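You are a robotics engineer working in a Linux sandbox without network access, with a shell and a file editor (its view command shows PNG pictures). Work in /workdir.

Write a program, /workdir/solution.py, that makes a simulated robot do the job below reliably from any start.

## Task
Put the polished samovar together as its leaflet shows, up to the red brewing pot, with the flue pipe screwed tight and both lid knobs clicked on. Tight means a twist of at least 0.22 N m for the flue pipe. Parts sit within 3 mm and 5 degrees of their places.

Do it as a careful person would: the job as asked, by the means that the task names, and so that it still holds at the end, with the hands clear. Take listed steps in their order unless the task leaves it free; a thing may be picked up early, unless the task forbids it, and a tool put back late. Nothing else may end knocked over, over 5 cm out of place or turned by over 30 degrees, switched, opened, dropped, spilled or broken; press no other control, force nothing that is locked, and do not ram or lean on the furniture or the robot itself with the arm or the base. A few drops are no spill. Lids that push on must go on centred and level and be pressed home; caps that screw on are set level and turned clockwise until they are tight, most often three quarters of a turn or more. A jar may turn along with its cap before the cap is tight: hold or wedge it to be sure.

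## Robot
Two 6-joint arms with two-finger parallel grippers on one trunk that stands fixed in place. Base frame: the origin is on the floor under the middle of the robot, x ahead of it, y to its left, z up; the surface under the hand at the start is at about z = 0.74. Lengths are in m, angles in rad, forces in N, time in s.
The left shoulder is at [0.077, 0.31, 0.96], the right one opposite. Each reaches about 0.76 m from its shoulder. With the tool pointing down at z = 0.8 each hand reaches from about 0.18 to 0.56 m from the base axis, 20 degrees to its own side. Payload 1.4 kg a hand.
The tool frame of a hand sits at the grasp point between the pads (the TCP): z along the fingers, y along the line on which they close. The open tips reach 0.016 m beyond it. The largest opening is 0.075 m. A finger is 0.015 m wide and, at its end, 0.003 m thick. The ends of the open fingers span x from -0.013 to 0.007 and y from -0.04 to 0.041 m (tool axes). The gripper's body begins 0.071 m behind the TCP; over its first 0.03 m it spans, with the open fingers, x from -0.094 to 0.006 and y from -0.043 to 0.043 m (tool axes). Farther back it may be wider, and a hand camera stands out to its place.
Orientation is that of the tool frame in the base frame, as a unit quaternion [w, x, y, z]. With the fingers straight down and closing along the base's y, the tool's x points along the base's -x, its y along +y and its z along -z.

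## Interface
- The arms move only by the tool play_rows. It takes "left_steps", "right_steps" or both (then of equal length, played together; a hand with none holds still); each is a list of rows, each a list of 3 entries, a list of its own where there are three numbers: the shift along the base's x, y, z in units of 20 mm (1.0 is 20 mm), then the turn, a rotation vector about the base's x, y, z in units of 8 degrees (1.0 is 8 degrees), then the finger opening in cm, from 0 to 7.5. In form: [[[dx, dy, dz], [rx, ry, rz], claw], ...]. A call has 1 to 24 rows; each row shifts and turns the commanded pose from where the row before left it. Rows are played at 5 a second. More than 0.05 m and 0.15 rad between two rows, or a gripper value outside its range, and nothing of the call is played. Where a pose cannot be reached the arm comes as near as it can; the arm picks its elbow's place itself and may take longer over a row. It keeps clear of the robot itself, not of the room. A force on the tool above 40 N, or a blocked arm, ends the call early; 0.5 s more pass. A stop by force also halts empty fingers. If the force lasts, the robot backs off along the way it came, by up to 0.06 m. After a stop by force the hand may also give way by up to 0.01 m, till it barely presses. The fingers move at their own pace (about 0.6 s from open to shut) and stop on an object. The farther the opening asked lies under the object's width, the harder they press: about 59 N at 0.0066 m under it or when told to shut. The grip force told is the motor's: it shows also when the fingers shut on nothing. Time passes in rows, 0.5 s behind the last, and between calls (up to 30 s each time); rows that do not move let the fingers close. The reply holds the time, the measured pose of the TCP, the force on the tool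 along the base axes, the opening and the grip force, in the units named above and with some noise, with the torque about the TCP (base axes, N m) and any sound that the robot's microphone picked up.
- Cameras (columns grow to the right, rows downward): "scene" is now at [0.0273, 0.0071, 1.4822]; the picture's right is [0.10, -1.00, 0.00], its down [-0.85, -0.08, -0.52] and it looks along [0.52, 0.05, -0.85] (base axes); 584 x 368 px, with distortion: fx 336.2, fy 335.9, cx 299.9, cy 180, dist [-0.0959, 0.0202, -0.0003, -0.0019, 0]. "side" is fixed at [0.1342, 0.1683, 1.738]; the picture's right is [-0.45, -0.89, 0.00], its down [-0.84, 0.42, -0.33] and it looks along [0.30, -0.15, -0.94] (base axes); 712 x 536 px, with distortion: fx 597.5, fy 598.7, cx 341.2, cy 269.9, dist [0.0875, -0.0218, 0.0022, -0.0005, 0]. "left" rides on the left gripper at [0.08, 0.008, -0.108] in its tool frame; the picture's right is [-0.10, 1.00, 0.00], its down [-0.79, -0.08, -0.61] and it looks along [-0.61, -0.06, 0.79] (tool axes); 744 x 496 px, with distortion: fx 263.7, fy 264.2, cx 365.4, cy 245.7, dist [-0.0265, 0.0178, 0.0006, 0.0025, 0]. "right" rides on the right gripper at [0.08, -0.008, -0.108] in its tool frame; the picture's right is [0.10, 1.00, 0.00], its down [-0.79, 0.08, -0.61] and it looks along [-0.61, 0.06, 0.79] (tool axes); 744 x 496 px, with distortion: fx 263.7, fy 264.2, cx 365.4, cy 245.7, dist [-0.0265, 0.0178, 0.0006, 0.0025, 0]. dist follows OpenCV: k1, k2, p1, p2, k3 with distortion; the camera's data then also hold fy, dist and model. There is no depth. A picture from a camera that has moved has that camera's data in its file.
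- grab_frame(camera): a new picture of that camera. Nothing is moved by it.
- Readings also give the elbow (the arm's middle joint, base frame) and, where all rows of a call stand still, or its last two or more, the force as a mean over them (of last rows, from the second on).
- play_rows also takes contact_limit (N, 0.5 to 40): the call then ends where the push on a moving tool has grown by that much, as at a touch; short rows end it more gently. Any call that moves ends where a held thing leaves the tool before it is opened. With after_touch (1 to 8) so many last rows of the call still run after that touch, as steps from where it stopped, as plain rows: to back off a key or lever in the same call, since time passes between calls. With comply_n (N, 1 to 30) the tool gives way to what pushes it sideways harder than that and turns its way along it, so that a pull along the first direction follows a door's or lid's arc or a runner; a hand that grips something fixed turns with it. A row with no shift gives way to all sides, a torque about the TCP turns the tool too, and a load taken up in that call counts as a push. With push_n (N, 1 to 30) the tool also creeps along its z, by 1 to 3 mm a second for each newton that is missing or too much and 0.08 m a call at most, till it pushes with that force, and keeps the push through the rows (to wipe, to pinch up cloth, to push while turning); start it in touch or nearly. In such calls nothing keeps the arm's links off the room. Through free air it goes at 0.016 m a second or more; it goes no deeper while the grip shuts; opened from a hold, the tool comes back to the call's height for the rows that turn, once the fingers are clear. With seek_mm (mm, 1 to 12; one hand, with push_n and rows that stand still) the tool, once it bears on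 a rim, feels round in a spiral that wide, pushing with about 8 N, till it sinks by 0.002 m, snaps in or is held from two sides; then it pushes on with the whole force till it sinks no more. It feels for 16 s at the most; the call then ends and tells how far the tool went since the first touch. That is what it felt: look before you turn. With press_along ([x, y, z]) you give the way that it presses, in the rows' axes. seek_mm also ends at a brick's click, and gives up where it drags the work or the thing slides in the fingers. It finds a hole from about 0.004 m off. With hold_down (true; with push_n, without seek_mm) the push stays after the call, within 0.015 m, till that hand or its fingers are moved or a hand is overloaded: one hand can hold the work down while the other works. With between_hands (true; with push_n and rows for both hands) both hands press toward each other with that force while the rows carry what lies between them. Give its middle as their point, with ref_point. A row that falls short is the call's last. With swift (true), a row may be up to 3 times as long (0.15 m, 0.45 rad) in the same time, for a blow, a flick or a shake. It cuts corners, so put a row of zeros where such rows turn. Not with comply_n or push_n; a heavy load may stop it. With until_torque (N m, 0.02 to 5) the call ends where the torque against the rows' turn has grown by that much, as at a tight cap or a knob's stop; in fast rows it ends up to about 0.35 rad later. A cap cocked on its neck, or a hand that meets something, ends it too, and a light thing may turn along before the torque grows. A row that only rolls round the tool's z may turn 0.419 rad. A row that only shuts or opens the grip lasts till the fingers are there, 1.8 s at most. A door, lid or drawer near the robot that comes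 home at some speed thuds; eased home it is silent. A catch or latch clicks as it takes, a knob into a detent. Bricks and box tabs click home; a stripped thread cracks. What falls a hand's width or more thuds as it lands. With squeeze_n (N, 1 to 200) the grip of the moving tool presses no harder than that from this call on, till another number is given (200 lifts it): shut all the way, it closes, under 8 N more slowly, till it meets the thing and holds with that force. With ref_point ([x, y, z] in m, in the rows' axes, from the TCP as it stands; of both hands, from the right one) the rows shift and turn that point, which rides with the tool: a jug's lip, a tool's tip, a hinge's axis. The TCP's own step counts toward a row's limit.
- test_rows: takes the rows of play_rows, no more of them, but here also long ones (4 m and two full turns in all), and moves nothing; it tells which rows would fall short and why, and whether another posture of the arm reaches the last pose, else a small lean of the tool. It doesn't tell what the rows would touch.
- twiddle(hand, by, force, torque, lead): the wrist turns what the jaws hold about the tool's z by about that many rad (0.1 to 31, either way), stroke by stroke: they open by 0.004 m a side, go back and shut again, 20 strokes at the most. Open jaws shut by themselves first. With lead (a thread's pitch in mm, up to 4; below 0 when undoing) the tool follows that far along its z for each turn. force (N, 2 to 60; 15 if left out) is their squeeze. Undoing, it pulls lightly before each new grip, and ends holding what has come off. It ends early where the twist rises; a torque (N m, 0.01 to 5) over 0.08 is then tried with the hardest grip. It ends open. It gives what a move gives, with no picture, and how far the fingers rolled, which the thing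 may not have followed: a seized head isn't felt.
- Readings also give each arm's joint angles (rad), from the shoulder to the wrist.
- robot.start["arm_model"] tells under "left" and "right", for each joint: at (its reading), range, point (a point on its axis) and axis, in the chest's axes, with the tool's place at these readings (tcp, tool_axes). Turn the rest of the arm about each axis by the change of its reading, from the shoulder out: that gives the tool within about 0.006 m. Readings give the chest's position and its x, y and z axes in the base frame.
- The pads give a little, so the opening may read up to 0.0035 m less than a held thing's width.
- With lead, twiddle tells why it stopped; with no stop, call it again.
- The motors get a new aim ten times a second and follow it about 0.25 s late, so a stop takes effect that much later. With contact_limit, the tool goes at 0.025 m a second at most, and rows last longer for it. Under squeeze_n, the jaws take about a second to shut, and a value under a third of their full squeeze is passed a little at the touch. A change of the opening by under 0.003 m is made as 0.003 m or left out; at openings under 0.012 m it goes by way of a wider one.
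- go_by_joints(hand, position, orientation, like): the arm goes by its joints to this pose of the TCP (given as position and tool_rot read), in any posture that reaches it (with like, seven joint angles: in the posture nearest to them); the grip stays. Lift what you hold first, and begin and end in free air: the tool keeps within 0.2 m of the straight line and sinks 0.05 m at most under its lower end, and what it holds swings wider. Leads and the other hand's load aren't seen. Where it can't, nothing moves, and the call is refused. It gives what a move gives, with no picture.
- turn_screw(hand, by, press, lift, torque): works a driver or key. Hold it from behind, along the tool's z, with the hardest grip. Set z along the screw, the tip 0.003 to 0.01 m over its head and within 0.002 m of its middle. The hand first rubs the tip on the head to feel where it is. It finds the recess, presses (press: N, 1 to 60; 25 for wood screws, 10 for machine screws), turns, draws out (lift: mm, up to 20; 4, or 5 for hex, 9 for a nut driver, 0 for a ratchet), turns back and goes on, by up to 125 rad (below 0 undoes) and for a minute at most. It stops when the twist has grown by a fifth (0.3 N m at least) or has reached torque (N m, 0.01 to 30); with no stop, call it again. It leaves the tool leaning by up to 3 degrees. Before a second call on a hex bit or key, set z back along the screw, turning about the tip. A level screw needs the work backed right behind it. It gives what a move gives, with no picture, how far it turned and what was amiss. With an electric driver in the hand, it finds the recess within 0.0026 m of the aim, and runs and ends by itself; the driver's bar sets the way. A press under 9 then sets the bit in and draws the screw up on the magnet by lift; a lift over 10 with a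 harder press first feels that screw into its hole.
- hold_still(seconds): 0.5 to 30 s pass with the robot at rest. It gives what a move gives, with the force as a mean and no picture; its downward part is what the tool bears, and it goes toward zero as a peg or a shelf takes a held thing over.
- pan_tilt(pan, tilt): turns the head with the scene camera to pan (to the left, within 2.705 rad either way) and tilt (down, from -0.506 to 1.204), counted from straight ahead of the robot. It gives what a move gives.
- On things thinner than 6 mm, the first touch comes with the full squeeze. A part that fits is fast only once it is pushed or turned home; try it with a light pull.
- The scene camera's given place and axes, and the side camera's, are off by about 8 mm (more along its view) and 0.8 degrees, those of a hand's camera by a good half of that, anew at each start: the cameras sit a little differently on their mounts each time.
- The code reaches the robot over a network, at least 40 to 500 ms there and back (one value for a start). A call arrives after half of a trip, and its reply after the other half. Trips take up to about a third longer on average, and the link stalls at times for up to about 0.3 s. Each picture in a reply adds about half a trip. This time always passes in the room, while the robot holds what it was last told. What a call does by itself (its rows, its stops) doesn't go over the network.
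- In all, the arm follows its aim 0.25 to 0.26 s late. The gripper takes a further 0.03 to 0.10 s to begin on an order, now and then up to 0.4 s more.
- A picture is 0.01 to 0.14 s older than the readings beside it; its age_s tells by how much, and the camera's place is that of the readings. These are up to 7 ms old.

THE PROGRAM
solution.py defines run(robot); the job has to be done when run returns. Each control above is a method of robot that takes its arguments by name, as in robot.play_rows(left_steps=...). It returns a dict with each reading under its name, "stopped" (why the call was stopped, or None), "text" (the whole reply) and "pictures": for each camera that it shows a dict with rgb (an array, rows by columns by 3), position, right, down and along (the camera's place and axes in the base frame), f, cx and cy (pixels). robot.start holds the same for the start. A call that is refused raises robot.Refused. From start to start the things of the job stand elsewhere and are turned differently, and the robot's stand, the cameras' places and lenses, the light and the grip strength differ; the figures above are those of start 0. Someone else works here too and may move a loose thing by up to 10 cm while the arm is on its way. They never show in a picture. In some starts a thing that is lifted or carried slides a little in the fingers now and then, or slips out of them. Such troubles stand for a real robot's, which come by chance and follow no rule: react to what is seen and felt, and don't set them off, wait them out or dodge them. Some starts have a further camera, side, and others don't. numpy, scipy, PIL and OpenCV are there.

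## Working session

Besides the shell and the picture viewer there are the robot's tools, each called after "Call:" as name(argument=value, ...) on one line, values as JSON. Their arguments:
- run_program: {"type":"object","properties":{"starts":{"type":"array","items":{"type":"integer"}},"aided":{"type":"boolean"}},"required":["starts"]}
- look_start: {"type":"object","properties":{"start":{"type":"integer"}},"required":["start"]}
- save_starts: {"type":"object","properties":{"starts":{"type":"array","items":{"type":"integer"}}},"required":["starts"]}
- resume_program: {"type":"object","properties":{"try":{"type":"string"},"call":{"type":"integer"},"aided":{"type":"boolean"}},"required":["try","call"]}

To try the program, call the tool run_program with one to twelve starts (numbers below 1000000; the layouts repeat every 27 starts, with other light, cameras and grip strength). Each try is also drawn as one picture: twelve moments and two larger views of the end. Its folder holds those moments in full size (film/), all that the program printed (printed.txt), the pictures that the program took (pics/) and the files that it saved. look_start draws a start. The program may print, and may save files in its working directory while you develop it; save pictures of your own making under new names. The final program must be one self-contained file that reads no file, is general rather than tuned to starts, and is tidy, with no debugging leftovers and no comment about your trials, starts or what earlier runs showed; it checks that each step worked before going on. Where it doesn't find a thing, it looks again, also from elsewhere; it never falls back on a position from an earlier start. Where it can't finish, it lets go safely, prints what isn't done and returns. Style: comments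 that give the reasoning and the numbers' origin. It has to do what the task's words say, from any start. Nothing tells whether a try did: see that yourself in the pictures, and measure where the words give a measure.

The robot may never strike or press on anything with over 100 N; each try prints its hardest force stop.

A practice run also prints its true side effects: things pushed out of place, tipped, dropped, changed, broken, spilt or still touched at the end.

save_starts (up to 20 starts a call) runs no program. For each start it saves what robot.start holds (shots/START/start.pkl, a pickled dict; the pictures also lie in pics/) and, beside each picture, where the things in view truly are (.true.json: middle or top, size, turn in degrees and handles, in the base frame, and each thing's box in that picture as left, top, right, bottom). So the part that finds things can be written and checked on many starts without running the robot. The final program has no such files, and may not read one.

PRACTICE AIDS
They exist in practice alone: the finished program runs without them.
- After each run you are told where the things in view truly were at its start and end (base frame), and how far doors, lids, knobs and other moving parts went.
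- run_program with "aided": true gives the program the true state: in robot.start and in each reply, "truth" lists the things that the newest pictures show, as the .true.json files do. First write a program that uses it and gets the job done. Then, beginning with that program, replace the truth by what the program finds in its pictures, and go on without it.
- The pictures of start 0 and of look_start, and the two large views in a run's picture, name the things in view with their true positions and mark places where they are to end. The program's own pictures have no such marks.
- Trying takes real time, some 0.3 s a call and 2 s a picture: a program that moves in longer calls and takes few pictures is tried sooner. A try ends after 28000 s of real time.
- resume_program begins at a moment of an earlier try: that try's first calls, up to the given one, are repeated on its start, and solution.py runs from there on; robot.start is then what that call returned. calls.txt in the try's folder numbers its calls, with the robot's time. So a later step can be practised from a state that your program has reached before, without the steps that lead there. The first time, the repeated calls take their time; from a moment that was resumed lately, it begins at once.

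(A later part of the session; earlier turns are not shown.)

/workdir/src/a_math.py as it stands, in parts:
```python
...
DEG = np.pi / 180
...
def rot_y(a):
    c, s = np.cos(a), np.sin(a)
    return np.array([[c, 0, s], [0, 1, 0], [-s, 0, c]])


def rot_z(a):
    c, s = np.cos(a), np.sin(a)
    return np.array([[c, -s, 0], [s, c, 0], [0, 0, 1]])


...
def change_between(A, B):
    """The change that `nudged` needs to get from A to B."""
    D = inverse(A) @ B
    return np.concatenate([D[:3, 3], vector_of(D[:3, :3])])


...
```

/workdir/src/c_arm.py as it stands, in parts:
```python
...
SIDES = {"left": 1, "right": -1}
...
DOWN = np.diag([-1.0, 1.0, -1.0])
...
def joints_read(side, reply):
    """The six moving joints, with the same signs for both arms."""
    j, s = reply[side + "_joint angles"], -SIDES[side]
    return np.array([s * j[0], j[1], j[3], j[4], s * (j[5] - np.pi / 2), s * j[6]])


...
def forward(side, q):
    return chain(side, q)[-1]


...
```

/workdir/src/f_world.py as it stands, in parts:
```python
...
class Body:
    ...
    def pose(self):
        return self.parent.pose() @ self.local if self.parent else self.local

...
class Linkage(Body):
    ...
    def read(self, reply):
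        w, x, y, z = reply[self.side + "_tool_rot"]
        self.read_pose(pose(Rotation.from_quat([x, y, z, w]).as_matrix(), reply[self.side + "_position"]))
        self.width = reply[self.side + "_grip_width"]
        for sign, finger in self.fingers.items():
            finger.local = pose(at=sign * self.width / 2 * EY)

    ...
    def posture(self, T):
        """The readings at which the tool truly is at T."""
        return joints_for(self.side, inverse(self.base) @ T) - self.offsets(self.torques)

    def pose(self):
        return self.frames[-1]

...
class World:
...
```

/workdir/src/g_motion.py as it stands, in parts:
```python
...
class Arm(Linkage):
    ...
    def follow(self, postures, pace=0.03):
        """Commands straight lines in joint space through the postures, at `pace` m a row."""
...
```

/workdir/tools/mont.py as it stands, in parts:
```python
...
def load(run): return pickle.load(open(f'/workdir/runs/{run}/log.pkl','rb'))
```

```bash
cd /workdir; cat exp/e1.py exp/models.py tools/mk.py tools/mont.py tools/lay.py tools/ba.py tools/vis0.py; cat tmp/f1.py tmp/f2.py
```

```text
import pickle,time
np.set_printoptions(precision=2,suppress=True,linewidth=170)
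def run(robot):
    world=World();arms={s:Arm(robot,world,s) for s in SIDES};U=spread(1,1)
    for t in robot.start['truth']:
        if t['name'] in KIND:
            T=true_pose(t);b=Body(world,None,T,spread(.01,.01),SHAPES[KIND[t['name']]]);b.found=True;b.kind=KIND[t['name']];world.things.append(b)
            world.loosen(b,spread((1,1,.1),(.05,.05,.5)),pose(at=T[:3,3]))
    def look(a,pr=False):
        t0=time.process_time()
        pic=Picture(robot.grab_frame(camera=a.side)['pictures'][a.side]);a.read_pose(pic.told@inverse(a.mount));a.q_seen=a.q+1;a.renew_play()
        B=list(a.fingers.values())+sorted(world.things,key=lambda b:length((b.pose()-a.camera.pose())[:3,3])/b.shape.radius)
        q=[world.sight(pic,a.camera,b) for b in B]
        if pr: print([(getattr(b,'kind','f'),round(float(v),2)) for b,v in zip(B,q) if v is not None],round(time.process_time()-t0,2))
    a=arms['right']
    def tool(az,tilt,roll,p): return pose(rot_z(az*DEG)@rot_y(-tilt*DEG)@DOWN@rot_z(roll*DEG),p)
    look(a,1)
    for T in (tool(20,0,70,[.4,-.15,.92]),tool(20,0,-70,[.35,-.15,.92]),tool(20,35,0,[.55,-.15,.9]),tool(40,5,0,[.43,-.03,.86])):
        a.follow([a.posture(T)]);a.send([a.command]);look(a,1);print('play',a.local[15:]/DEG)
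    print(a.local[:6]/U,a.local[6:15]/DEG,change_between(a.mount,a.camera.local)/U)
    q0=a.posture(T)
    # backlash: all joints come from one side, then the other
    for k in range(6):
        s=(-1)**k;a.send([q0-s*.015,q0-s*.03,q0-s*.015,q0,q0+s*a.FRICTION,q0+s*a.FRICTION]);look(a)
        print('side',s,'lag',(a.command-a.q)*1e3,'play',a.local[15:]/DEG,jacobian(a.frames)@a.local[15:]/U)
    rng=np.random.default_rng(0)
    for mode in range(4):
      for k in range(5):
        q=q0+rng.normal(0,.015,6);sg=np.sign(q-a.q);F=a.FRICTION*sg
        if mode==0: seq=[q+F]*2
        if mode==1: seq=[q+F*c for c in(1.6,-1.5,1.4,-1.3,1.2,-1.1,1,-.9,.8,-.6,0)]
        if mode==2: seq=[q+F*c for c in np.repeat((1.3,-1.2,1.1,-1,.9,-.8,0),2)]
        if mode==3: seq=[q+F*.7]
        a.send(seq);out=[]
        for it in range(5 if mode==3 else 1):
            e=q-a.q;out.append(length((forward('right',q)-forward('right',a.q))[:3,3])*1e3)
            if mode==3 and it<4:
                lag=a.command-a.q;m=np.abs(e)>.0006
                a.send([np.where(m,q+np.sign(e)*np.maximum(lag*np.sign(e),.7*a.FRICTION),a.command)])
        print(mode,e*1e3,np.array(out))
    # slow ramp: stick-slip?
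    a.send([q0-.02]);
    for k in range(26): a.send([q0-.02+.0015*k]);print('ramp',((a.command-a.q)*1e3).round(0),end='' if k%3<2 else '\n')
# parametric models for offline refinement: P(name, initial, sigma)
import json,os
PV=json.load(open('/workdir/exp/params.json')) if os.path.exists('/workdir/exp/params.json') else {}
PINFO={}
_cur=[None]
def P(n,v,s=2.):
    k=_cur[0]+'.'+n;PINFO[k]=(v,s);return PV.get(k,v)
def prof(tag,pts):
    # numbers stay fixed, 1-tuples are free
    return [tuple((P(f'{tag}{i}{"rz"[j]}',c[0]) if isinstance(c,list) else c) for j,c in enumerate(p)) for i,p in enumerate(pts)]
def m_foot():
    R=P('R',60,.1);pr=P('pr',28.5);pz=P('pz',32);br=P('br',21.5);bz=P('bz',39.5);sr=P('sr',4);ch=P('ch',1.5)
    fr=P('fr',45)
    return Shape(Lathe(BRASS,prof('a',[(0,P('z0',10)),(R,P('z0',10)),(R,P('z1',13)),([24],[27]),(24,29),(pr,[30]),(pr,pz),(br,pz),(br,bz-ch),(br-ch,bz),(sr,bz,STEEL),(sr,71,STEEL),(sr-1,72,STEEL),(0,72)])),
      *[Lathe(BLACK,[(0,0),(P('f0',4),0),(P('f1',7),3),(P('f1',7),10),(0,10)],(x*fr,y*fr,0)) for x,y in((1,0),(0,1),(-1,0),(0,-1))])
def m_ring():
    R=P('R',27,.15);H=P('H',24,.2);r=P('r',22.5);c=P('c',1.5);c2=P('c2',1.5)
    return Shape(Lathe(BRASS,[(r+c,0),(R,0),(R,H),(r+c,H),(r,H-c2),(r,c2)]))
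def m_urn():
    R=P('R',60,.3);H=P('H',112,.2);ri=P('ri',55);rb=P('rb',58);fz=P('fz',8);hr=P('hr',5)
    body=Lathe(BRASS,prof('a',[(hr,0),(20,0),(21,P('sz',5)),(P('sr',30),P('sz',5)),([48],[16]),(rb,[34]),(rb,[104]),(R,[108]),(R,H),(P('rt',56),H,TIN),(ri,H-2,TIN),(ri,34,TIN),(45,18,TIN),(28,fz,TIN),(hr,fz,BLACK)]))
    y0=P('y0',21);y1=P('y1',24);zt=P('zt',98);zs=P('zs',90);x0=P('x0',80);x1=P('x1',87);x2=P('x2',91,.3);zb=P('zb',87);zr=P('zr',78);xk=P('xk',72)
    S=[]
    for sx in(-1,1):
        for sy in(-1,1):
            for poly in ([(52,zr),(xk,zb),(xk,zt),(52,zt)],[(xk,zb),(x0,zb),(x0,zt-1.5),(x0-1.5,zt),(xk,zt)],[(x0,zb),(x1,zb),(x1,zs),(x0,zs)],[(x1,zb),(x2,zb),(x2,zt),(x1+1.5,zt),(x1,zt-1.5)]):
                S.append(Hull(BRASS,[(sx*x,sy*y,z) for x,z in poly for y in(y0,y1)]))
    ty=P('ty',88);tz=P('tz',37);tr=P('tr',9);t0=P('t0',26);t1=P('t1',49);th=P('th',5)
    S+=[Lathe(BRASS,[(0,t0),(tr-2,t0),(tr,t0+2),(tr,t1),(P('tc',6),t1),(th,t1-1),(th,t0+3),(0,t0+3)],(0,-ty,0)),
        rod(BRASS,(0,-56,tz),(0,-ty+7,tz),P('pr',4.5)),rod(BRASS,(0,-ty-7,tz),(0,-P('sy',108),P('sz1',37)),P('spr',3.5)),rod(BRASS,(0,-P('sy',108),P('sz1',37)),(0,-P('sy2',111),P('sz2',25)),P('spr2',3))]
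    return Shape(body,*S)
def m_pipe():
    R=P('R',17,.2);H=P('H',136,.3);h=P('h',4.5)
    return Shape(Lathe(STEEL,[(0,20,BLACK),(h,20,BLACK),(h,0),(R,0),(R,H),(P('ri',14.5),H,BLACK),(P('ri',14.5),30,BLACK),(0,30)]))
def m_lid():
    R=P('R',60,.2);H=P('H',26,.3);ri=P('ri',18);rc=P('rc',22);z0=P('z0',5);px=P('px',42)
    return Shape(Lathe(BRASS,prof('a',[(ri,P('zi',11)),(50,4),(50,0),(54,0),(54,z0),(R,z0),(R,P('z1',7)),(rc,P('zc',18)),(rc,H),(ri+P('c',1),H),(ri,H-P('c',1))])),
      *[Lathe(BRASS,[(0,9),(P('br',6),9),(P('br',6),P('bz',13)),(P('pr',2.5),P('bz',13)),(P('pr',2.5),P('pz',21)-.7),(P('pr',2.5)-.7,P('pz',21)),(0,P('pz',21))],(s*px,0,0)) for s in(-1,1)])
def m_knob():
    H=P('H',19,.3)
    return Shape(Lathe(BLACK,prof('a',[(0,0),([6],0),([8],[6]),(P('R',9,.2),[12]),([8],[16.5]),([5],H),(0,H)])))
def m_crown():
    H=P('H',29,.3);R=P('R',30.5,.2);ri=P('ri',18);ro=P('ro',22);fz=P('fz',22)
    return Shape(Lathe(BRASS,prof('a',[(ri+1.5,0),(ro,0),(ro,[15]),([29],[20]),(R,H),([28],H),([26],fz),(ri,fz),(ri,1.5)])))
def m_pot():
    H=P('H',58,.3);rn=P('rn',21);ri=P('ri',17.5);rf=P('rf',24)
    body=Lathe(RED,prof('a',[(0,0),(rf,0),(rf,[7]),([31],[14]),([35],[22]),(P('R',36,.3),[30]),([34],[40]),([29],[48]),(rn,[54]),(rn,P('Hn',57)),(ri,P('Hn',57),TIN),(ri,52,TIN),(32,36,TIN),(30,18,TIN),(20,4,TIN),(0,4)]))
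    sp=prof('s',[([-33],[25]),([-45],[33]),([-51],[47]),([-57],[56])]);rs=[P(f'sr{i}',v) for i,v in enumerate((6.5,5,4,3))]
    hd=prof('h',[([30],[44]),([52],[45]),([59],[40]),([60],[30]),([53],[21]),([33],[18])]);hr=P('hr',3.7)
    return Shape(body,*[rod(RED,(a[0],0,a[1]),(b[0],0,b[1]),r0,r1) for a,b,r0,r1 in zip(sp,sp[1:],rs,rs[1:])],*[rod(RED,(a[0],0,a[1]),(b[0],0,b[1]),hr) for a,b in zip(hd,hd[1:])])
def m_cap():
    H=P('H',29,.3);R=P('R',23,.2);z0=P('z0',6);kr=P('kr',7)
    return Shape(Lathe(RED,prof('a',[(0,0),(16,0),(16,z0),(R,z0),(R,[7.5]),([12],[13]),([4],[15]),([4],[18]),(kr,[21]),(kr,[27]),([4],H),(0,H)])))
def m_key():
    sr=P('sr',4.3);cz=P('cz',19);cr=P('cr',8.5,.2);t=P('t',2.5);lr=P('lr',6.7);lz=P('lz',37);li=P('li',3)
    ring=[(li,-t),(lr,-t),(lr,t),(li,t)]
    return Shape(Lathe(BRASS,[(0,0),(sr-1,0),(sr,1),(sr,cz),(cr,cz),(cr,P('c1',21)),(4,P('c2',23)),(0,P('c2',23))]),box(BRASS,(-P('w',3.5),P('w',3.5)),(-t,t),(22,43)),
       *[Lathe(BRASS,ring,at,EY) for at in ((-(P('W',15.5,.2)-lr),0,lz),(P('W',15.5,.2)-lr,0,lz),(0,0,P('H',55,.3)-lr))])
def m_handle():
    L=P('L',27,.2);pr=P('pr',2.7);b=P('b',19);re=P('re',5.5);R=P('R',8.5,.2);m=P('m',6);r2=P('r2',7.5);m2=P('m2',13,.1)
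    return Shape(Lathe(BLACK,[(0,-L,BRASS),(pr,-L,BRASS),(pr,-b),(re,-b),(r2,-m2),(R,-m),(R,m),(r2,m2),(re,b),(pr,b,BRASS),(pr,L,BRASS),(0,L)]))
def m_holder():
    t=P('t',4);S=[box(WOOD,(-92,92),(-32,32),(0,t)),box(WOOD,(-P('b0',82),-P('b1',42)),(-P('by',20),P('by',20)),(t,26))]
    y0=P('y0',21);y1=P('y1',24);w=P('w',10);g=P('g',3.5);h=P('h',22);s=P('s',14)
    for c in(0,60):
        for sy in(-1,1):
            ys=(sy*y0,sy*y1);S+=[box(WOOD,(c-w,c-g),ys,(t,h)),box(WOOD,(c+g,c+w),ys,(t,h)),box(WOOD,(c-g,c+g),ys,(t,s))]
    return Shape(*S)
KIND={'samovar foot':'foot','vent ring':'ring','samovar urn':'urn','flue pipe':'pipe','samovar lid':'lid','lid knob':'knob','samovar crown':'crown','red brewing pot':'pot','brewing pot lid':'cap','tap key':'key','samovar handle':'handle','polishing holder':'holder'}
def build(k): _cur[0]=k;return globals()['m_'+k]()
def true_pose(t):
    k=KIND[t['name']];R=rot_z(t['yaw']*DEG);c=np.array(t['centre'])
    if k=='handle': return pose(R@rot_x(np.pi/2),c)
    if k=='pipe':
        if t['tilt']<80: return None
        R=R@rot_y(np.pi/2);return pose(R,c-R@[0,0,.068])
    if t['tilt']>1: return None
    c=c-R@{'urn':[0,-.027,0],'pot':[.002,0,0]}.get(k,[0,0,0]);c[2]=t['foot_top_z'][0]
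    return pose(R,c)
import sys,glob,json
# usage: mk.py [extra files...]
src=''
for f in sorted(glob.glob('/workdir/src/*.py')):
    if f.endswith('e_picture.py') and not glob.glob('/workdir/src/d_shapes.py'):
        m=open('/workdir/exp/models.py').read().split('\n');m[2]='PV='+open('/workdir/exp/params.json').read();src+='\n'.join(m)+'\nSHAPES={k:build(k) for k in KIND.values()}\n'
    src+=open(f).read()
for f in sys.argv[1:]: src+=open(f).read()+'\n'
open('/workdir/solution.py','w').write(src.rstrip()+'\n')
import cv2,numpy as np,pickle
def mont(ims,cols,out,labels=None):
    H=max(i.shape[0] for i in ims);W=max(i.shape[1] for i in ims)
    M=np.zeros((H*((len(ims)+cols-1)//cols),W*cols,3),np.uint8)
    for k,i in enumerate(ims):
        i=np.ascontiguousarray(i).copy()
        if labels: cv2.putText(i,str(labels[k]),(3,14),0,.5,(255,0,255),1)
        M[k//cols*H:k//cols*H+i.shape[0],k%cols*W:k%cols*W+i.shape[1]]=i
    cv2.imwrite(out,M[...,::-1])
def zoom(i,s): return cv2.resize(i,None,fx=s,fy=s,interpolation=cv2.INTER_CUBIC if s>1 else cv2.INTER_AREA)
def load(run): return pickle.load(open(f'/workdir/runs/{run}/log.pkl','rb'))
import json,glob,pickle,sys
def truth(s):
    T={}
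    for f in glob.glob(f'/workdir/shots/{s}/pics/*.true.json'):
        for t in json.load(open(f))['things']:
            T[(t['name'],tuple(t.get('centre',t.get('top',[]))))]=t
    return sorted(T.values(),key=lambda t:t['name'])
if __name__=='__main__':
  for s in map(int,sys.argv[1:]):
    d=pickle.load(open(f'/workdir/shots/{s}/start.pkl','rb'))
    print('==',s,d['left_position'],d['right_position'],d['chest position'],d['head pan, tilt'],{c:p['rgb'].shape for c,p in d['pictures'].items()})
    for t in truth(s): print('  ',{k:v for k,v in t.items() if k!='box'})
exec(open('/workdir/tools/vis0.py').read())
from scipy.spatial import cKDTree
FR=pickle.load(open('tmp/FR.pkl','rb'))
names=list(PINFO);ix={n:i for i,n in enumerate(names)};n0=len(names)
inst={}
for F in FR:
    F.setdefault('ob0',list(F['ob']))
    F['inst']=[inst.setdefault((k,T.round(4).tobytes()),[len(inst),T,T2,k]) for (k,T),(_,T2) in zip(F['ob0'],F['ob'])]
N=n0+6*len(inst)
for blur in eval(sys.argv[1]):
    SH.update({k:build(k) for k in SH});pert={}
    for n in names:
        v=PV.get(n,PINFO[n][0]);PV[n]=v+1e-3;pert.setdefault(n.split('.')[0],[]).append((ix[n],build(n.split('.')[0])));PV[n]=v
    H=np.zeros((N,N));g=np.zeros(N);back=[];stat={}
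    for n in names: H[ix[n],ix[n]]+=1/PINFO[n][1]**2;g[ix[n]]+=(PINFO[n][0]-PV[n])/PINFO[n][1]**2
    for i,T0,T,k in inst.values():
        A=np.kron(np.eye(2),T[:3,:3]);e=3 if k in('pot','holder','urn') else 1
        W=A.T@np.diag(1/np.array([.3e-3*e,.3e-3*e,.3e-3 if k in('handle','pipe') else 1e-5,1e-4,1e-4,.3*DEG])**2)@A;sl=slice(n0+6*i,n0+6*i+6)
        H[sl,sl]+=W;g[sl]+=W@change_between(T,T0)
    for F in FR:
        pic=Picture(F['data']);cam=F['cam'];Hcc=np.diag([1e4]*3+[400.]*3);gc=np.zeros(6);Hc=np.zeros((6,N))
        for o in outlines(F,pic,cam):
            k,T=F['ob'][o.k];sa=inverse(cam)@T;pixel=length(apply(sa,SH[k].centre))/pic.focal[0];eye=inverse(sa)[:3,3]
            Js=[]
            for j,sh in pert[k]:
                p,_=sh.edges(eye,o.spacing*pixel);d,nn=cKDTree(p).query(o.local)
                Js.append(((p[nn]-o.local)*o.jacobian[:,:3]).sum(1)/1e-3*(d<5e-5))
            i=F['inst'][o.k][0];cols=[j for j,_ in pert[k]]+list(range(n0+6*i,n0+6*i+6));J=np.hstack([np.array(Js).T,o.jacobian]);Jc=-o.jacobian@adjoint(inverse(sa))
            y,q=matched(*o.candidates(pic,2.5*blur+1),np.zeros(len(J)),blur);w=q*np.where(o.signed,1,.6)
            H[np.ix_(cols,cols)]+=J.T@(J*w[:,None]);g[cols]+=J.T@(w*y);Hcc+=Jc.T@(Jc*w[:,None]);gc+=Jc.T@(w*y);Hc[:,cols]+=Jc.T@(J*w[:,None])
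            stat.setdefault(k,[]).append((q.mean(),np.sqrt((w*y*y).sum()/(w.sum()+1e-9))))
        K=np.linalg.inv(Hcc);H-=Hc.T@K@Hc;g-=Hc.T@K@gc;back.append((K,gc,Hc))
    d=np.linalg.solve(H,g)
    for n in names: PV[n]+=float(np.clip(d[ix[n]],-1,1))
    for v in inst.values(): v[2]=nudged(v[2],d[n0+6*v[0]:][:6])
    for F,(K,gc,Hc) in zip(FR,back): F['cam']=nudged(F['cam'],K@(gc-Hc@d));F['K']=K;F['ob']=[(v[3],v[2]) for v in F['inst']]
    print(blur,{k:np.mean(v,0).round(2).tolist() for k,v in stat.items()},flush=True)
json.dump(PV,open('exp/params.json','w'));pickle.dump(FR,open('tmp/FR.pkl','wb'))
for k in SH: print(k,' '.join(f'{n.split(".")[1]}={PV[n]:.1f}' for n in names if n.startswith(k+'.')))
import sys,pickle,time
sys.path.insert(0,'/workdir/tools')
from mont import *
for f in ('src/a_math.py','src/b_solid.py','src/e_picture.py','exp/models.py'): exec(compile(open('/workdir/'+f).read(),f,'exec'))
np.set_printoptions(precision=2,suppress=True,linewidth=170)
SH={k:build(k) for k in KIND.values()}
def rough_hand(h):
    s=1 if h=='left' else -1
    S=[Hull(HAND,[(x,y*sg,z) for x,y,z in [(-12,30,22),(12,30,22),(-12,48,22),(12,48,22),(14,30,-75),(14,70,-75),(-95,30,-75),(-95,70,-75),(-40,30,0)]]) for sg in(-1,1)]
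    r=np.array([-.0985*s,.9951,0]);a=unit([-.6087,-.0603*s,.7911]);r=unit(r-a*(r@a))
    return Shape(*S,box(HAND,(-100,15),(-65,65),(-200,-52))),inverse(pose(np.column_stack([r,np.cross(a,r),a]),[.08,.008*s,-.108]))
RH={h:rough_hand(h) for h in('left','right')}
def near_truth(L,i):
    out=[]
    for j in sorted(range(len(L)),key=lambda j:abs(j-i)):
        if not L[j][2].get('pictures'): continue
        for t in L[j][2]['truth']:
            if t['name'] not in KIND: continue
            same=[u for u in out if u['name']==t['name']]
            if not same or (len(same)==1 and KIND[t['name']] in('knob','handle') and length(np.subtract(same[0]['centre'],t['centre']))>.04): out.append(t)
    if not any(u['name']=='polishing holder' for u in out):
        H=[u for u in out if u['name']=='samovar handle']
        if len(H)==2:
            u=min(H,key=lambda u:np.dot(u['centre'],rot_z(u['yaw']*DEG)[:,0]));out.append(dict(u,name='polishing holder',tilt=0,foot_top_z=[.74]))
    return out
def frames(run):
    out=[];L=load(run)
    for i,(n,kw,r) in enumerate(L):
        if 'left_position' in r: last=r
        for h,p in r.get('pictures',{}).items():
            if h not in RH: continue
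            ob=[(KIND[t['name']],true_pose(t)) for t in near_truth(L,i)]
            out.append(dict(run=run,i=i,h=h,data=p,ob=[o for o in ob if o[1] is not None],read={k:v for k,v in last.items() if k.startswith(h)}))
    return out
def placed_of(F,cam): return [(SH[k],T) for k,T in F['ob']]+[(RH[F['h']][0],cam@RH[F['h']][1])]
def outlines(F,pic,cam):
    pl=placed_of(F,cam);O=[]
    for k in range(len(F['ob'])):
        d=length(apply(pl[k][1],pl[k][0].centre)-cam[:3,3])
        if d>.5: continue
        o=Outline(pic,cam,pl,k);o.k=k
        if len(o.pixels)>10: O.append(o)
    return O
def fitcam(F,cam=None):
    pic=Picture(F['data'])
    sched=(3,1.5,.7)
    if cam is None:
        cam=pic.told;O=outlines(F,pic,cam);sched=(8,5,3,1.5,.7)
        if not O: return cam,0
        best=(-1,0)
        pts=[apply(inverse(cam)@F['ob'][o.k][1],o.local[::4]) for o in O]
        G=np.array([(a,b,c) for a in np.arange(-8,8.1,.7) for b in np.arange(-8,8.1,.7) for c in(-3,0,3)])*DEG
        Rs=Rotation.from_rotvec(G).as_matrix();sc=0
        for o,p in zip(O,pts):
            px=pic.project(np.einsum('nj,gji->ngi',p,Rs));a=4*o.normals[::4,None]
            sc=sc+(o.evidence(sampled(pic.looks,px-a),sampled(pic.looks,px+a),slice(None,None,4))*o.signed[::4,None]).sum(0)/np.sqrt(len(p))
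        cam=nudged(cam,np.r_[0,0,0,G[np.argmax(sc)]])
    for blur in sched:
        O=outlines(F,pic,cam)
        if not O: return cam,0
        J=np.vstack([-o.jacobian@adjoint(inverse(F['ob'][o.k][1])@cam) for o in O]);C=[o.candidates(pic,2.5*blur+1) for o in O]
        off=np.vstack([c[0] for c in C]);w=np.vstack([c[1] for c in C]);sg=np.concatenate([o.signed for o in O]);d=np.zeros(6)
        for it in range(8):
            y,q=matched(off,w,J@d,blur);q2=q*np.where(sg,1,.3 if blur<2 else .05)
            d=np.linalg.solve(J.T@(J*q2[:,None])+np.diag([1e4]*3+[400]*3),J.T@(q2*y))
        cam=nudged(cam,d)
    return cam,q[sg].mean()
def overlay(F,cam,kind=None,S=500,pad=12):
    pic=Picture(F['data']);O=[o for o in outlines(F,pic,cam) if kind in(None,F['ob'][o.k][0])]
    if not O: print('none',F['i'],kind,[o[0] for o in F['ob']]);return np.zeros((S,S,3),np.uint8)
    if kind: O=[max(O,key=lambda o:len(o.pixels))]
    px=np.vstack([o.pixels for o in O]);lo=px.min(0)-pad;hi=px.max(0)+pad;s=S/(hi-lo).max();c=(lo+hi)/2
    M=np.array([[-s,0,S/2+s*c[0]],[0,-s,S/2+s*c[1]]]);im=cv2.warpAffine(F['data']['rgb'],M,(S,S),flags=cv2.INTER_CUBIC)
    for o in O:
        for p,sg in zip(o.pixels,o.signed): cv2.circle(im,tuple(np.round((M[:,:2]@p+M[:,2])*16).astype(int)),14,(0,255,255) if sg else (255,0,255),-1,cv2.LINE_AA,4)
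    return im
exec(open('/workdir/tools/vis0.py').read())
import lay
FR=frames('005_start0')+frames('006_start0')
for s in range(1,40):
    d=pickle.load(open(f'shots/{s}/start.pkl','rb'));d['truth']=lay.truth(s)
    ob=[(KIND[t['name']],true_pose(t)) for t in near_truth([(0,0,d)],0)]
    for h in RH: FR.append(dict(run=str(100+s),i=int(h=='right'),h=h,data=d['pictures'][h],ob=[o for o in ob if o[1] is not None],read={k:v for k,v in d.items() if k.startswith(h)}))
for F in FR: F['cam'],F['q']=fitcam(F)
print(np.sort([F['q'] for F in FR]))
pickle.dump([F for F in FR if F['q']>.4],open('tmp/FR.pkl','wb'))
exec(open('/workdir/tools/vis0.py').read())
FR=pickle.load(open('tmp/FR.pkl','rb'));D={(int(F['run'][:3]),F['i']):F for F in FR}
sel=eval(sys.argv[1])
mont([overlay(D[r,i],D[r,i]['cam'],k,400) for r,i,k in sel],4,'tmp/a.png',sel)
```

View /workdir/start0/pics/000_scene.png

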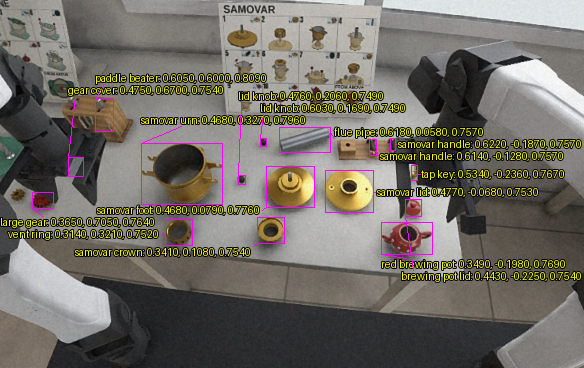

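```bash
cd /workdir; cat runs/007_start0/printed.txt | cut -c1-220 | tail -52; sed -n 1,12p runs/007_start0/calls.txt | cut -c1-250; ls runs/007_start0
```

```text
[('f', 0.67), ('f', 0.63), ('urn', 0.63), ('pot', 0.67), ('foot', 0.71), ('lid', 0.77), ('key', 0.71), ('crown', 0.76), ('cap', 0.8), ('handle', 0.35), ('handle', 0.44), ('ring', 0.7), ('knob', 0.82)] 0.27
[('f', 0.56), ('f', 0.68), ('pot', 0.68), ('lid', 0.76), ('foot', 0.67), ('pipe', 0.74), ('key', 0.71), ('cap', 0.74), ('handle', 0.44)] 0.13
play [ 0.05  0.02  0.01  0.05  0.02 -0.12]
[('f', 0.69), ('f', 0.64), ('pot', 0.67), ('lid', 0.77), ('foot', 0.75), ('pipe', 0.66), ('cap', 0.78), ('crown', 0.72), ('handle', 0.4), ('handle', 0.41), ('knob', 0.8)] 0.17
play [-0.13  0.04  0.01  0.    0.    0.03]
[('f', 0.67), ('f', 0.61), ('lid', 0.75), ('urn', 0.66), ('foot', 0.66), ('pipe', 0.75), ('handle', 0.42), ('handle', 0.44), ('knob', 0.79)] 0.16
play [ 0.03  0.02  0.04  0.04 -0.05 -0.03]
[('f', 0.65), ('f', 0.67), ('urn', 0.61), ('lid', 0.74), ('foot', 0.69), ('pipe', 0.8), ('crown', 0.74), ('handle', 0.43), ('handle', 0.38), ('ring', 0.72), ('knob', 0.83)] 0.2
play [-0.13 -0.01  0.05  0.07  0.07 -0.02]
[19.43 -1.09 -4.16 -0.37 -0.11 -0.11] [-0.17 -0.52 -0.03  4.44 -1.03  0.43  0.02  0.06  0.19] [ 4.43  4.37 10.25 -0.43  0.23  0.03]
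side 1 lag [ 5.6   9.7  19.63  0.79  4.7   7.25] play [-0.11 -0.01  0.03  0.04  0.09 -0.04] [ 0.37 -1.14 -0.02  0.1   0.07  0.08]
side -1 lag [ -4.88 -18.08  -9.36 -11.61  -4.3   -9.04] play [ 0.16  0.11  0.06 -0.01  0.06 -0.02] [ 0.47  1.07  1.06  0.04  0.16 -0.18]
side 1 lag [ 2.38 17.76 -3.64 10.71  4.03  5.76] play [-0.12 -0.05 -0.    0.03  0.07 -0.06] [ 0.03 -1.14 -0.39  0.08 -0.02  0.06]
side -1 lag [ -6.32 -16.05 -14.33  -0.31  -9.62  -8.14] play [ 0.17  0.09  0.05  0.01  0.05 -0.  ] [ 0.47  1.23  0.83  0.03  0.15 -0.17]
side 1 lag [ 2.43 16.06 -1.58  8.67  5.4   3.39] play [-0.14 -0.04  0.    0.03  0.02 -0.05] [ 0.08 -1.16 -0.31  0.03 -0.01  0.09]
side -1 lag [-3.62 -9.85 -7.31 -6.72 -5.38 -6.96] play [ 0.18  0.06  0.03 -0.    0.06  0.03] [ 0.22  1.26  0.53  0.04  0.09 -0.16]
0 [-2.18 -4.69 -8.29 -1.89  1.55 -6.03] [5.42]
0 [-0.61  6.11 -3.56  2.46 -6.02  4.86] [2.1]
0 [ 0.74 -5.82 -4.04 -0.71  0.54  5.85] [4.11]
0 [ 4.39  1.9  -1.53 -6.13  3.25 -0.35] [2.32]
0 [ 1.75 -6.46 13.3  -4.21 -4.76  5.94] [2.75]
1 [ 2.38 -6.05 -2.52 -2.04  3.39  5.41] [3.81]
1 [-0.63 -4.   -5.48  3.63 -0.48 -2.1 ] [3.27]
1 [ 1.52  0.92 -2.61 -0.98  4.12 -0.86] [0.91]
1 [ 1.57 -0.12  6.57 -7.76  4.7  -1.02] [1.59]
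1 [-0.67 -3.07 -7.99  3.77  3.31  2.43] [3.75]
2 [ 1.92 -4.58 -9.52  3.33  2.53  4.48] [4.97]
2 [ 0.75  4.94 -7.35 -0.01  2.81  2.81] [1.58]
2 [-1.45 -6.43  2.84 -0.6  -0.13  1.6 ] [2.21]
2 [ 0.73  7.54 -3.87  0.76  2.73  2.39] [2.39]
2 [ 0.76 -8.03  4.93 -1.26  2.83  2.68] [2.32]
3 [ 1.53 -0.52  1.64  1.86  0.6   0.41] [4.63 4.79 4.94 1.71 1.07]
3 [-0.59 -9.74  2.65  1.7   0.76  1.87] [8.89 3.01 2.09 3.39 3.76]
3 [-2.39  0.81  4.29 -0.72 -0.45 -1.2 ] [4.66 2.44 2.07 1.02 2.11]
3 [ 2.04 -5.3  12.47 -5.19  5.97  2.48] [4.58 1.16 3.81 0.92 1.77]
3 [ 1.17 -0.52  8.94 -2.91  3.47 -2.16] [4.26 3.42 1.3  2.36 2.58]
ramp [ -8.  -8.   7. -14.  -5.  -3.]ramp [-6. -4.  6. -4. -6. -3.]ramp [-5. -2.  1.  2. -4. -2.]
ramp [-2. -3.  2. -2. -2.  1.]ramp [-2. -1.  3.  1. -1.  1.]ramp [ 1.  3. -1.  3.  3.  4.]
ramp [2. 3. 3. 2. 5. 5.]ramp [ 1.  4.  5. -1.  3.  6.]ramp [ 2.  3. 10. -2.  5.  4.]
ramp [1. 6. 6. 1. 5. 5.]ramp [ 3.  4.  9. -0.  8.  8.]ramp [ 3.  6.  7. -1.  4.  2.]
ramp [4. 8. 9. 0. 5. 3.]ramp [  5.   2.  15. -10.   5.   5.]ramp [ 6.  4. 16. -7.  6.  6.]
ramp [ 6.  2. 15. -6.  9.  8.]ramp [ 5.  4. 17. -5.  4.  8.]ramp [ 5.  7. 11. -1.  7. 10.]
ramp [  6.   1.  16. -10.   9.  12.]ramp [ 7.  1. 19. -9. 10. 13.]ramp [  4.   1.  20. -11.   6.   4.]
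ramp [ 6.  2. 17. -9.  9.  6.]ramp [  6.   1.  15. -12.   5.   8.]ramp [ 6.  3. 16. -8.  6.  8.]
ramp [ 8.  7.  5. -3. 10. 10.]ramp [  6.   4.  12. -10.   5.  10.]
1 0.3 s grab_frame
2 3.7 s play_rows
3 4.8 s play_rows
4 5.3 s grab_frame
5 11.3 s play_rows
6 12.5 s play_rows
7 13.1 s grab_frame
8 17.1 s play_rows
9 18.2 s play_rows
10 18.7 s grab_frame
11 21.4 s play_rows
12 22.5 s play_rows
calls.txt
film
film.png
pics
printed.txt
solution.py
```

```bash
cd /workdir; export OMP_NUM_THREADS=1 OPENBLAS_NUM_THREADS=1; cat > tmp/k2.py <<'E'
import sys;sys.path.insert(0,'tools')
from mont import *
for f in ('a_math','b_solid','c_arm'): exec(open(f'src/{f}.py').read())
np.set_printoptions(precision=2,suppress=True,linewidth=170)
L=load('005_start0')
n=0
for name,kw,r in L:
    if 'left_position' in r:
        for s in ('left','right'):
            w,x,y,z=r[s+'_tool_rot'];T=pose(Rotation.from_quat([x,y,z,w]).as_matrix(),r[s+'_position'])
            print(s[0],r[s+'_position'],r[s+'_tool_rot'],r[s+'_joint angles'],change_between(forward(s,joints_read(s,r)),T)*1e3) if s=='left' else 0
        n+=1
        if n>16:break
print(r['text'])
E
python tmp/k2.py
```

```text
l [0.2707, 0.4485, 0.9669] [0.0, -0.002, 1.0, 0.004] [-0.524, 0.086, 0.0, 1.789, 1.264, 1.578, -0.52] [ 0.14  0.03 -0.25 -0.46 -1.35  0.  ]
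l [0.7011, 0.2661, 0.9551] [0.736, 0.018, 0.676, -0.013] [0.058, 0.796, 0.0, 1.731, -1.042, 1.585, -0.009] [ 0.76  0.56 -0.17  0.55  1.05  1.14]
l [0.7008, 0.1732, 0.9609] [0.738, 0.063, 0.668, -0.066] [0.199, 0.824, 0.0, 1.669, -1.021, 1.587, -0.005] [-0.63 -0.53  0.28  0.51 -0.27  1.4 ]
l [0.7029, 0.0802, 0.9597] [0.731, 0.107, 0.664, -0.116] [0.333, 0.908, 0.0, 1.504, -0.935, 1.588, -0.003] [-1.2  -0.56  0.06  1.42 -1.82  0.88]
l [0.6886, 0.2627, 0.8906] [0.349, 0.026, 0.937, -0.007] [0.061, 1.091, 0.0, 0.644, 0.693, 1.581, 0.003] [-0.02 -0.47 -0.06  1.57  0.67  0.7 ]
l [0.4807, 0.3184, 0.9251] [-0.002, -0.03, 1.0, 0.001] [-0.044, 0.831, 0.0, 0.871, 1.442, 1.573, 0.016] [0.06 0.22 0.11 0.12 1.56 0.02]
l [0.478, 0.3183, 0.9016] [-0.007, -0.03, 1.0, 0.001] [-0.045, 0.822, 0.0, 0.981, 1.351, 1.573, 0.016] [ 0.24 -0.18  0.4  -0.03  1.55  1.01]
l [0.4595, 0.3184, 0.9033] [-0.006, 0.679, 0.734, -0.005] [0.063, 0.553, 0.0, 1.419, 1.183, 1.571, -1.431] [ 0.01 -0.74  0.73  2.24 -0.07 -1.01]
l [0.4685, 0.3301, 0.9083] [0.003, -0.681, 0.732, -0.002] [-0.178, 0.588, 0.0, 1.346, 1.201, 1.571, 1.323] [0.13 0.17 0.03 0.68 0.16 2.36]
l [0.4757, 0.3348, 0.9097] [-0.004, 0.725, -0.688, 0.002] [-0.188, 0.595, 0.0, 1.33, 1.208, 1.571, 1.435] [-0.08 -0.19 -0.12  0.07 -1.24 -0.15]
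l [0.4386, 0.3176, 0.8996] [0.165, -0.039, 0.985, 0.004] [-0.047, 0.307, 0.0, 1.785, 0.716, 1.576, 0.031] [ 0.43  0.3   0.53 -0.33  1.84 -0.22]
l [0.4038, 0.3139, 0.8845] [0.336, -0.034, 0.941, 0.008] [-0.037, -0.047, 0.0, 2.379, 0.124, 1.587, 0.031] [ 0.18 -0.15 -0.4   1.69  0.09  0.95]
l [0.4026, 0.3132, 0.943] [0.335, -0.034, 0.941, 0.009] [-0.033, -0.147, 0.0, 2.215, 0.391, 1.588, 0.031] [-0.2   0.39 -0.06 -1.7  -1.08 -1.51]
l [0.45, 0.0633, 0.8423] [0.003, 0.855, 0.519, 0.003] [0.642, 0.822, 0.0, 1.216, 1.093, 1.574, -1.408] [ 0.08 -0.47  0.42  2.73  0.57  0.49]
l [0.4783, 0.0937, 0.8423] [0.001, -0.452, 0.892, -0.002] [0.367, 0.895, 0.0, 1.086, 1.155, 1.571, 1.306] [ 0.02 -0.07 -0.21 -0.87  1.69  0.97]
l [0.485, 0.0954, 0.8422] [0.003, -0.507, 0.862, -0.002] [0.356, 0.895, 0.0, 1.086, 1.154, 1.571, 1.419] [ 0.16 -0.18 -0.09  0.   -1.95 -0.34]
l [0.4643, 0.0736, 0.8379] [0.157, 0.235, 0.958, -0.04] [0.51, 0.698, 0.0, 1.447, 0.67, 1.578, 0.028] [ 0.02 -0.18 -0.06  0.78  1.08  0.16]
t: 57.0
left_position: [0.4643, 0.0736, 0.8379]
left_tool_rot: [0.157, 0.235, 0.958, -0.04]
left_force: [3.5, -0.7, 0.1]
left_moment: [0.0, 0.04, 0.06]
left_grip_width: 0.0749
left_gripper_force: 0.0
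left_joint angles: [0.51, 0.698, 0.0, 1.447, 0.67, 1.578, 0.028]
left_elbow: [0.2251, 0.2069, 1.1621]
right_position: [0.2945, -0.1594, 0.995]
right_tool_rot: [0.005, 0.0, 1.0, 0.008]
right_force: [0.0, 0.8, 0.1]
right_moment: [-0.01, 0.0, 0.0]
right_grip_width: 0.0749
right_gripper_force: 0.0
right_joint angles: [0.463, 0.138, 0.0, 1.616, 1.372, 1.562, 0.463]
right_elbow: [0.111, -0.2749, 1.2209]
left joints allow a turn about the tool's z of: [2.094, -2.094]
chest position: [-0.0001, -0.0, 0.9599]
chest axes: [[1.0, 0.0, 0.0], [0.0, 1.0, 0.0], [0.0, 0.0, 1.0]]
head pan, tilt: [0.098, 1.025]
```

```bash
cd /workdir; cat > exp/logbot.py <<'E'
import pickle,time
np.set_printoptions(precision=2,suppress=True,linewidth=170)
class LogBot:
    def __init__(s,robot): s.r=robot;s.start=robot.start;s.Refused=robot.Refused;s.L=[('start',{},robot.start)];s.tag=None
    def __getattr__(s,n):
        def f(**kw):
            r=getattr(s.r,n)(**kw);s.L.append((n,dict(kw,tag=s.tag),r));return r
        return f
    def save(s): pickle.dump(s.L,open('log.pkl','wb'))
E
cat > exp/e2.py <<'E'
def run(robot):
    robot=LogBot(robot)
    try: go(robot)
    finally: robot.save()
def go(robot):
    world=World();arms={s:Arm(robot,world,s) for s in SIDES}
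    a=arms['right']
    def tool(az,tilt,roll,p): return pose(rot_z(az*DEG)@rot_y(-tilt*DEG)@DOWN@rot_z(roll*DEG),p)
    def send(seq,**k):
        a.send(seq,**k);robot.L[-1][1]['cmd']=a.command
    robot.tag='still0'
    for k in range(4): send([a.command])
    T=tool(40,0,0,[.37,0,.90]);q0=a.posture(T)
    a.follow([q0]);robot.tag='still'
    for k in range(8): send([a.command])
    robot.tag='ramp';send([q0-.03])
    for k in range(45): send([q0-.03+.001*k])
    for k in range(45): send([q0+.015-.001*k])
    robot.tag='repeat'
    for k in range(5): send([q0-.03,q0-.03]);send([q0-.02,q0-.01,q0+k*.0005])
    robot.tag='dither'
    rng=np.random.default_rng(0)
    for k in range(6):
        q=q0+rng.normal(0,.015,6);F=a.FRICTION*np.sign(q-a.q);send([q+F*c for c in(1.6,-1.5,1.4,-1.3,1.2,-1.1,1,-.9,.8,-.6,0)])
    robot.tag='touch'
    a.opening=0;a.follow([a.posture(tool(40,0,0,[.33,-.05,.86]))]);a.follow([a.posture(tool(40,0,0,[.33,-.05,.785]))])
    def raw(rows,**k):
        r=robot.play_rows(right_steps=[[[x/20,y/20,z/20],[0,0,0],0] for x,y,z in rows],**k);print(k,r['right_position'],r['right_force'],r.get('right_mean force'),r['stopped'],r['t'])
    raw([(0,0,0)]*2)
    raw([(0,0,-3)]*16,contact_limit=8)
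    raw([(0,0,0)]*2)
    for k in range(6): raw([(0,0,-2),(0,0,0),(0,0,0)])
    for k in range(12): raw([(0,0,2),(0,0,0),(0,0,0)])
    raw([(0,0,0)]*10,push_n=12)
    raw([(0,0,0)]*2)
    for k in range(8): raw([(0,0,2),(0,0,0),(0,0,0)])
    raw([(0,0,20)]*2)
E
python tools/mk.py exp/logbot.py exp/e2.py
```

```text
(no output)
```

Call:
run_program(starts=[0], aided=true)

```text
start 0: the program ran to its end; ended at 219 s after 154 calls; force stops 0; side effects: none; picture: runs/008_start0/film.png
truly, at the start (base frame, m): samovar foot middle [0.468, 0.079, 0.776], turned -87.0 degrees; vent ring middle [0.314, 0.321, 0.752], turned -174.0 degrees; samovar urn middle [0.468, 0.327, 0.796], turned 89.0 degrees; tap key middle [0.534, -0.236, 0.767], turned -174.0 degrees; samovar handle middle [0.614, -0.128, 0.757], turned -82.0 degrees; samovar handle middle [0.622, -0.187, 0.757], turned -82.0 degrees; samovar lid middle [0.477, -0.068, 0.753], turned -88.0 degrees; samovar crown middle [0.341, 0.108, 0.754], turned 119.0 degrees; red brewing pot middle [0.349, -0.198, 0.769], turned -78.0 degrees; brewing pot lid middle [0.443, -0.225, 0.754], turned -106.0 degrees; flue pipe middle [0.618, 0.058, 0.757], turned -62.0 degrees; lid knob middle [0.603, 0.169, 0.749], turned 15.0 degrees; lid knob middle [0.476, 0.206, 0.749], turned -122.0 degrees; large gear middle [0.365, 0.705, 0.764], turned -90.0 degrees; gear cover middle [0.475, 0.67, 0.754], turned -90.0 degrees; paddle beater middle [0.605, 0.6, 0.809], turned -90.0 degrees
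truly, at the end (base frame, m): samovar foot middle [0.468, 0.079, 0.776], turned -87.0 degrees; vent ring middle [0.314, 0.321, 0.752], turned -174.0 degrees; samovar urn middle [0.468, 0.327, 0.796], turned 89.0 degrees; tap key middle [0.534, -0.236, 0.767], turned -174.0 degrees; samovar handle middle [0.614, -0.128, 0.757], turned -82.0 degrees; samovar handle middle [0.622, -0.187, 0.757], turned -82.0 degrees; samovar lid middle [0.477, -0.068, 0.753], turned -88.0 degrees; samovar crown middle [0.341, 0.108, 0.754], turned 119.0 degrees; red brewing pot middle [0.349, -0.198, 0.769], turned -78.0 degrees; brewing pot lid middle [0.443, -0.225, 0.754], turned -106.0 degrees; flue pipe middle [0.618, 0.058, 0.757], turned -62.0 degrees; lid knob middle [0.603, 0.169, 0.749], turned 15.0 degrees; lid knob middle [0.476, 0.206, 0.749], turned -122.0 degrees; polishing holder middle [0.614, -0.127, 0.753], turned -82.0 degrees; large gear middle [0.365, 0.705, 0.764], turned -90.0 degrees; gear cover middle [0.475, 0.67, 0.754], turned -90.0 degrees
1.2] None stopped in row 16 (right hand): the force on the tool changed by as much as was asked; the commanded pose now lies on the row's line, as far along as the tool got 170.1
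{} [0.3304, -0.0453, 0.7569] [0.0, 0.0, 0.9] [0.07, -0.03, 0.49] None 171.4
{} [0.3308, -0.0452, 0.7566] [0.2, 0.3, 1.7] [-0.05, -0.21, 1.54] None 173.1
{} [0.331, -0.0451, 0.7565] [-1.5, -1.0, 3.1] [-1.92, -1.7, 2.85] None 174.7
{} [0.331, -0.045, 0.7563] [-1.3, -1.0, 3.1] [-1.34, -1.09, 3.41] None 176.3
{} [0.331, -0.0449, 0.7561] [-1.9, -1.6, 4.7] [-1.69, -1.18, 4.98] None 178.0
{} [0.3309, -0.0447, 0.756] [-0.8, 0.2, 4.6] [-0.62, -0.66, 5.42] None 179.6
{} [0.3309, -0.0447, 0.7557] [-1.0, -0.3, 6.4] [-1.01, -1.09, 6.3] None 181.1
{} [0.3309, -0.0448, 0.7559] [-0.4, 0.4, 5.5] [-0.07, 0.28, 4.99] None 182.8
{} [0.331, -0.0449, 0.756] [-0.8, -0.8, 4.6] [-0.7, 0.26, 4.23] None 184.4
{} [0.3311, -0.0451, 0.7562] [-0.8, -0.9, 3.9] [-0.26, 0.13, 2.6] None 186.0
{} [0.3311, -0.0451, 0.7565] [-0.7, -0.6, 2.4] [-0.51, -0.12, 2.14] None 187.6
{} [0.3311, -0.0455, 0.7567] [-0.7, -0.8, 1.5] [-0.67, -0.58, 1.26] None 189.2
{} [0.331, -0.0455, 0.7569] [-1.2, 0.2, 1.6] [-0.17, -0.25, 0.17] None 190.8
{} [0.3307, -0.0455, 0.757] [0.4, 0.4, -0.2] [0.55, 0.96, -0.34] None 192.5
{} [0.3307, -0.0456, 0.7572] [0.8, 0.7, 0.3] [1.03, 1.22, -0.81] None 194.0
{} [0.3304, -0.0454, 0.7574] [0.6, 0.4, -0.9] [1.27, 1.45, -1.05] None 195.6
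{} [0.3296, -0.0463, 0.7578] [0.6, -0.3, -0.9] [0.64, 0.66, -1.41] None 197.2
{} [0.3296, -0.0459, 0.7591] [1.4, 2.1, -1.5] [2.35, 2.22, -1.92] None 198.9
{} [0.329, -0.0467, 0.7603] [1.1, 2.3, -1.3] [1.04, 1.27, -1.95] None 200.5
{'push_n': 12} [0.3337, -0.0426, 0.7552] [-2.4, -1.8, 10.6] [-1.14, -0.92, 6.85] None 203.5
{} [0.3337, -0.0426, 0.7552] [-2.1, -0.4, 10.7] [-2.44, -1.66, 10.2] None 204.9
{} [0.3338, -0.0426, 0.7554] [-2.5, -0.8, 9.3] [-1.92, -1.32, 8.81] None 206.5
{} [0.3338, -0.0426, 0.7556] [-1.9, -1.3, 8.7] [-1.27, -1.01, 8.22] None 208.1
{} [0.3338, -0.0426, 0.7557] [-1.5, -0.9, 6.5] [-1.37, -0.85, 7.76] None 209.7
{} [0.3337, -0.0425, 0.7557] [-1.8, -1.5, 7.1] [-0.99, -0.62, 6.37] None 211.3
{} [0.3337, -0.0424, 0.7559] [-0.9, -0.4, 6.2] [0.12, -0.11, 5.44] None 212.9
{} [0.3337, -0.0425, 0.756] [-0.3, 0.0, 5.9] [-0.74, -0.32, 4.94] None 214.5
{} [0.3337, -0.0426, 0.7562] [0.3, 0.5, 4.1] [-0.2, -0.36, 3.94] None 216.1
{} [0.3337, -0.0427, 0.7564] [-0.3, 1.0, 4.1] [-0.11, 0.18, 2.8] None 217.6
{} [0.3263, -0.0497, 0.7813] [0.1, 1.1, -1.5] None None 219.0
```

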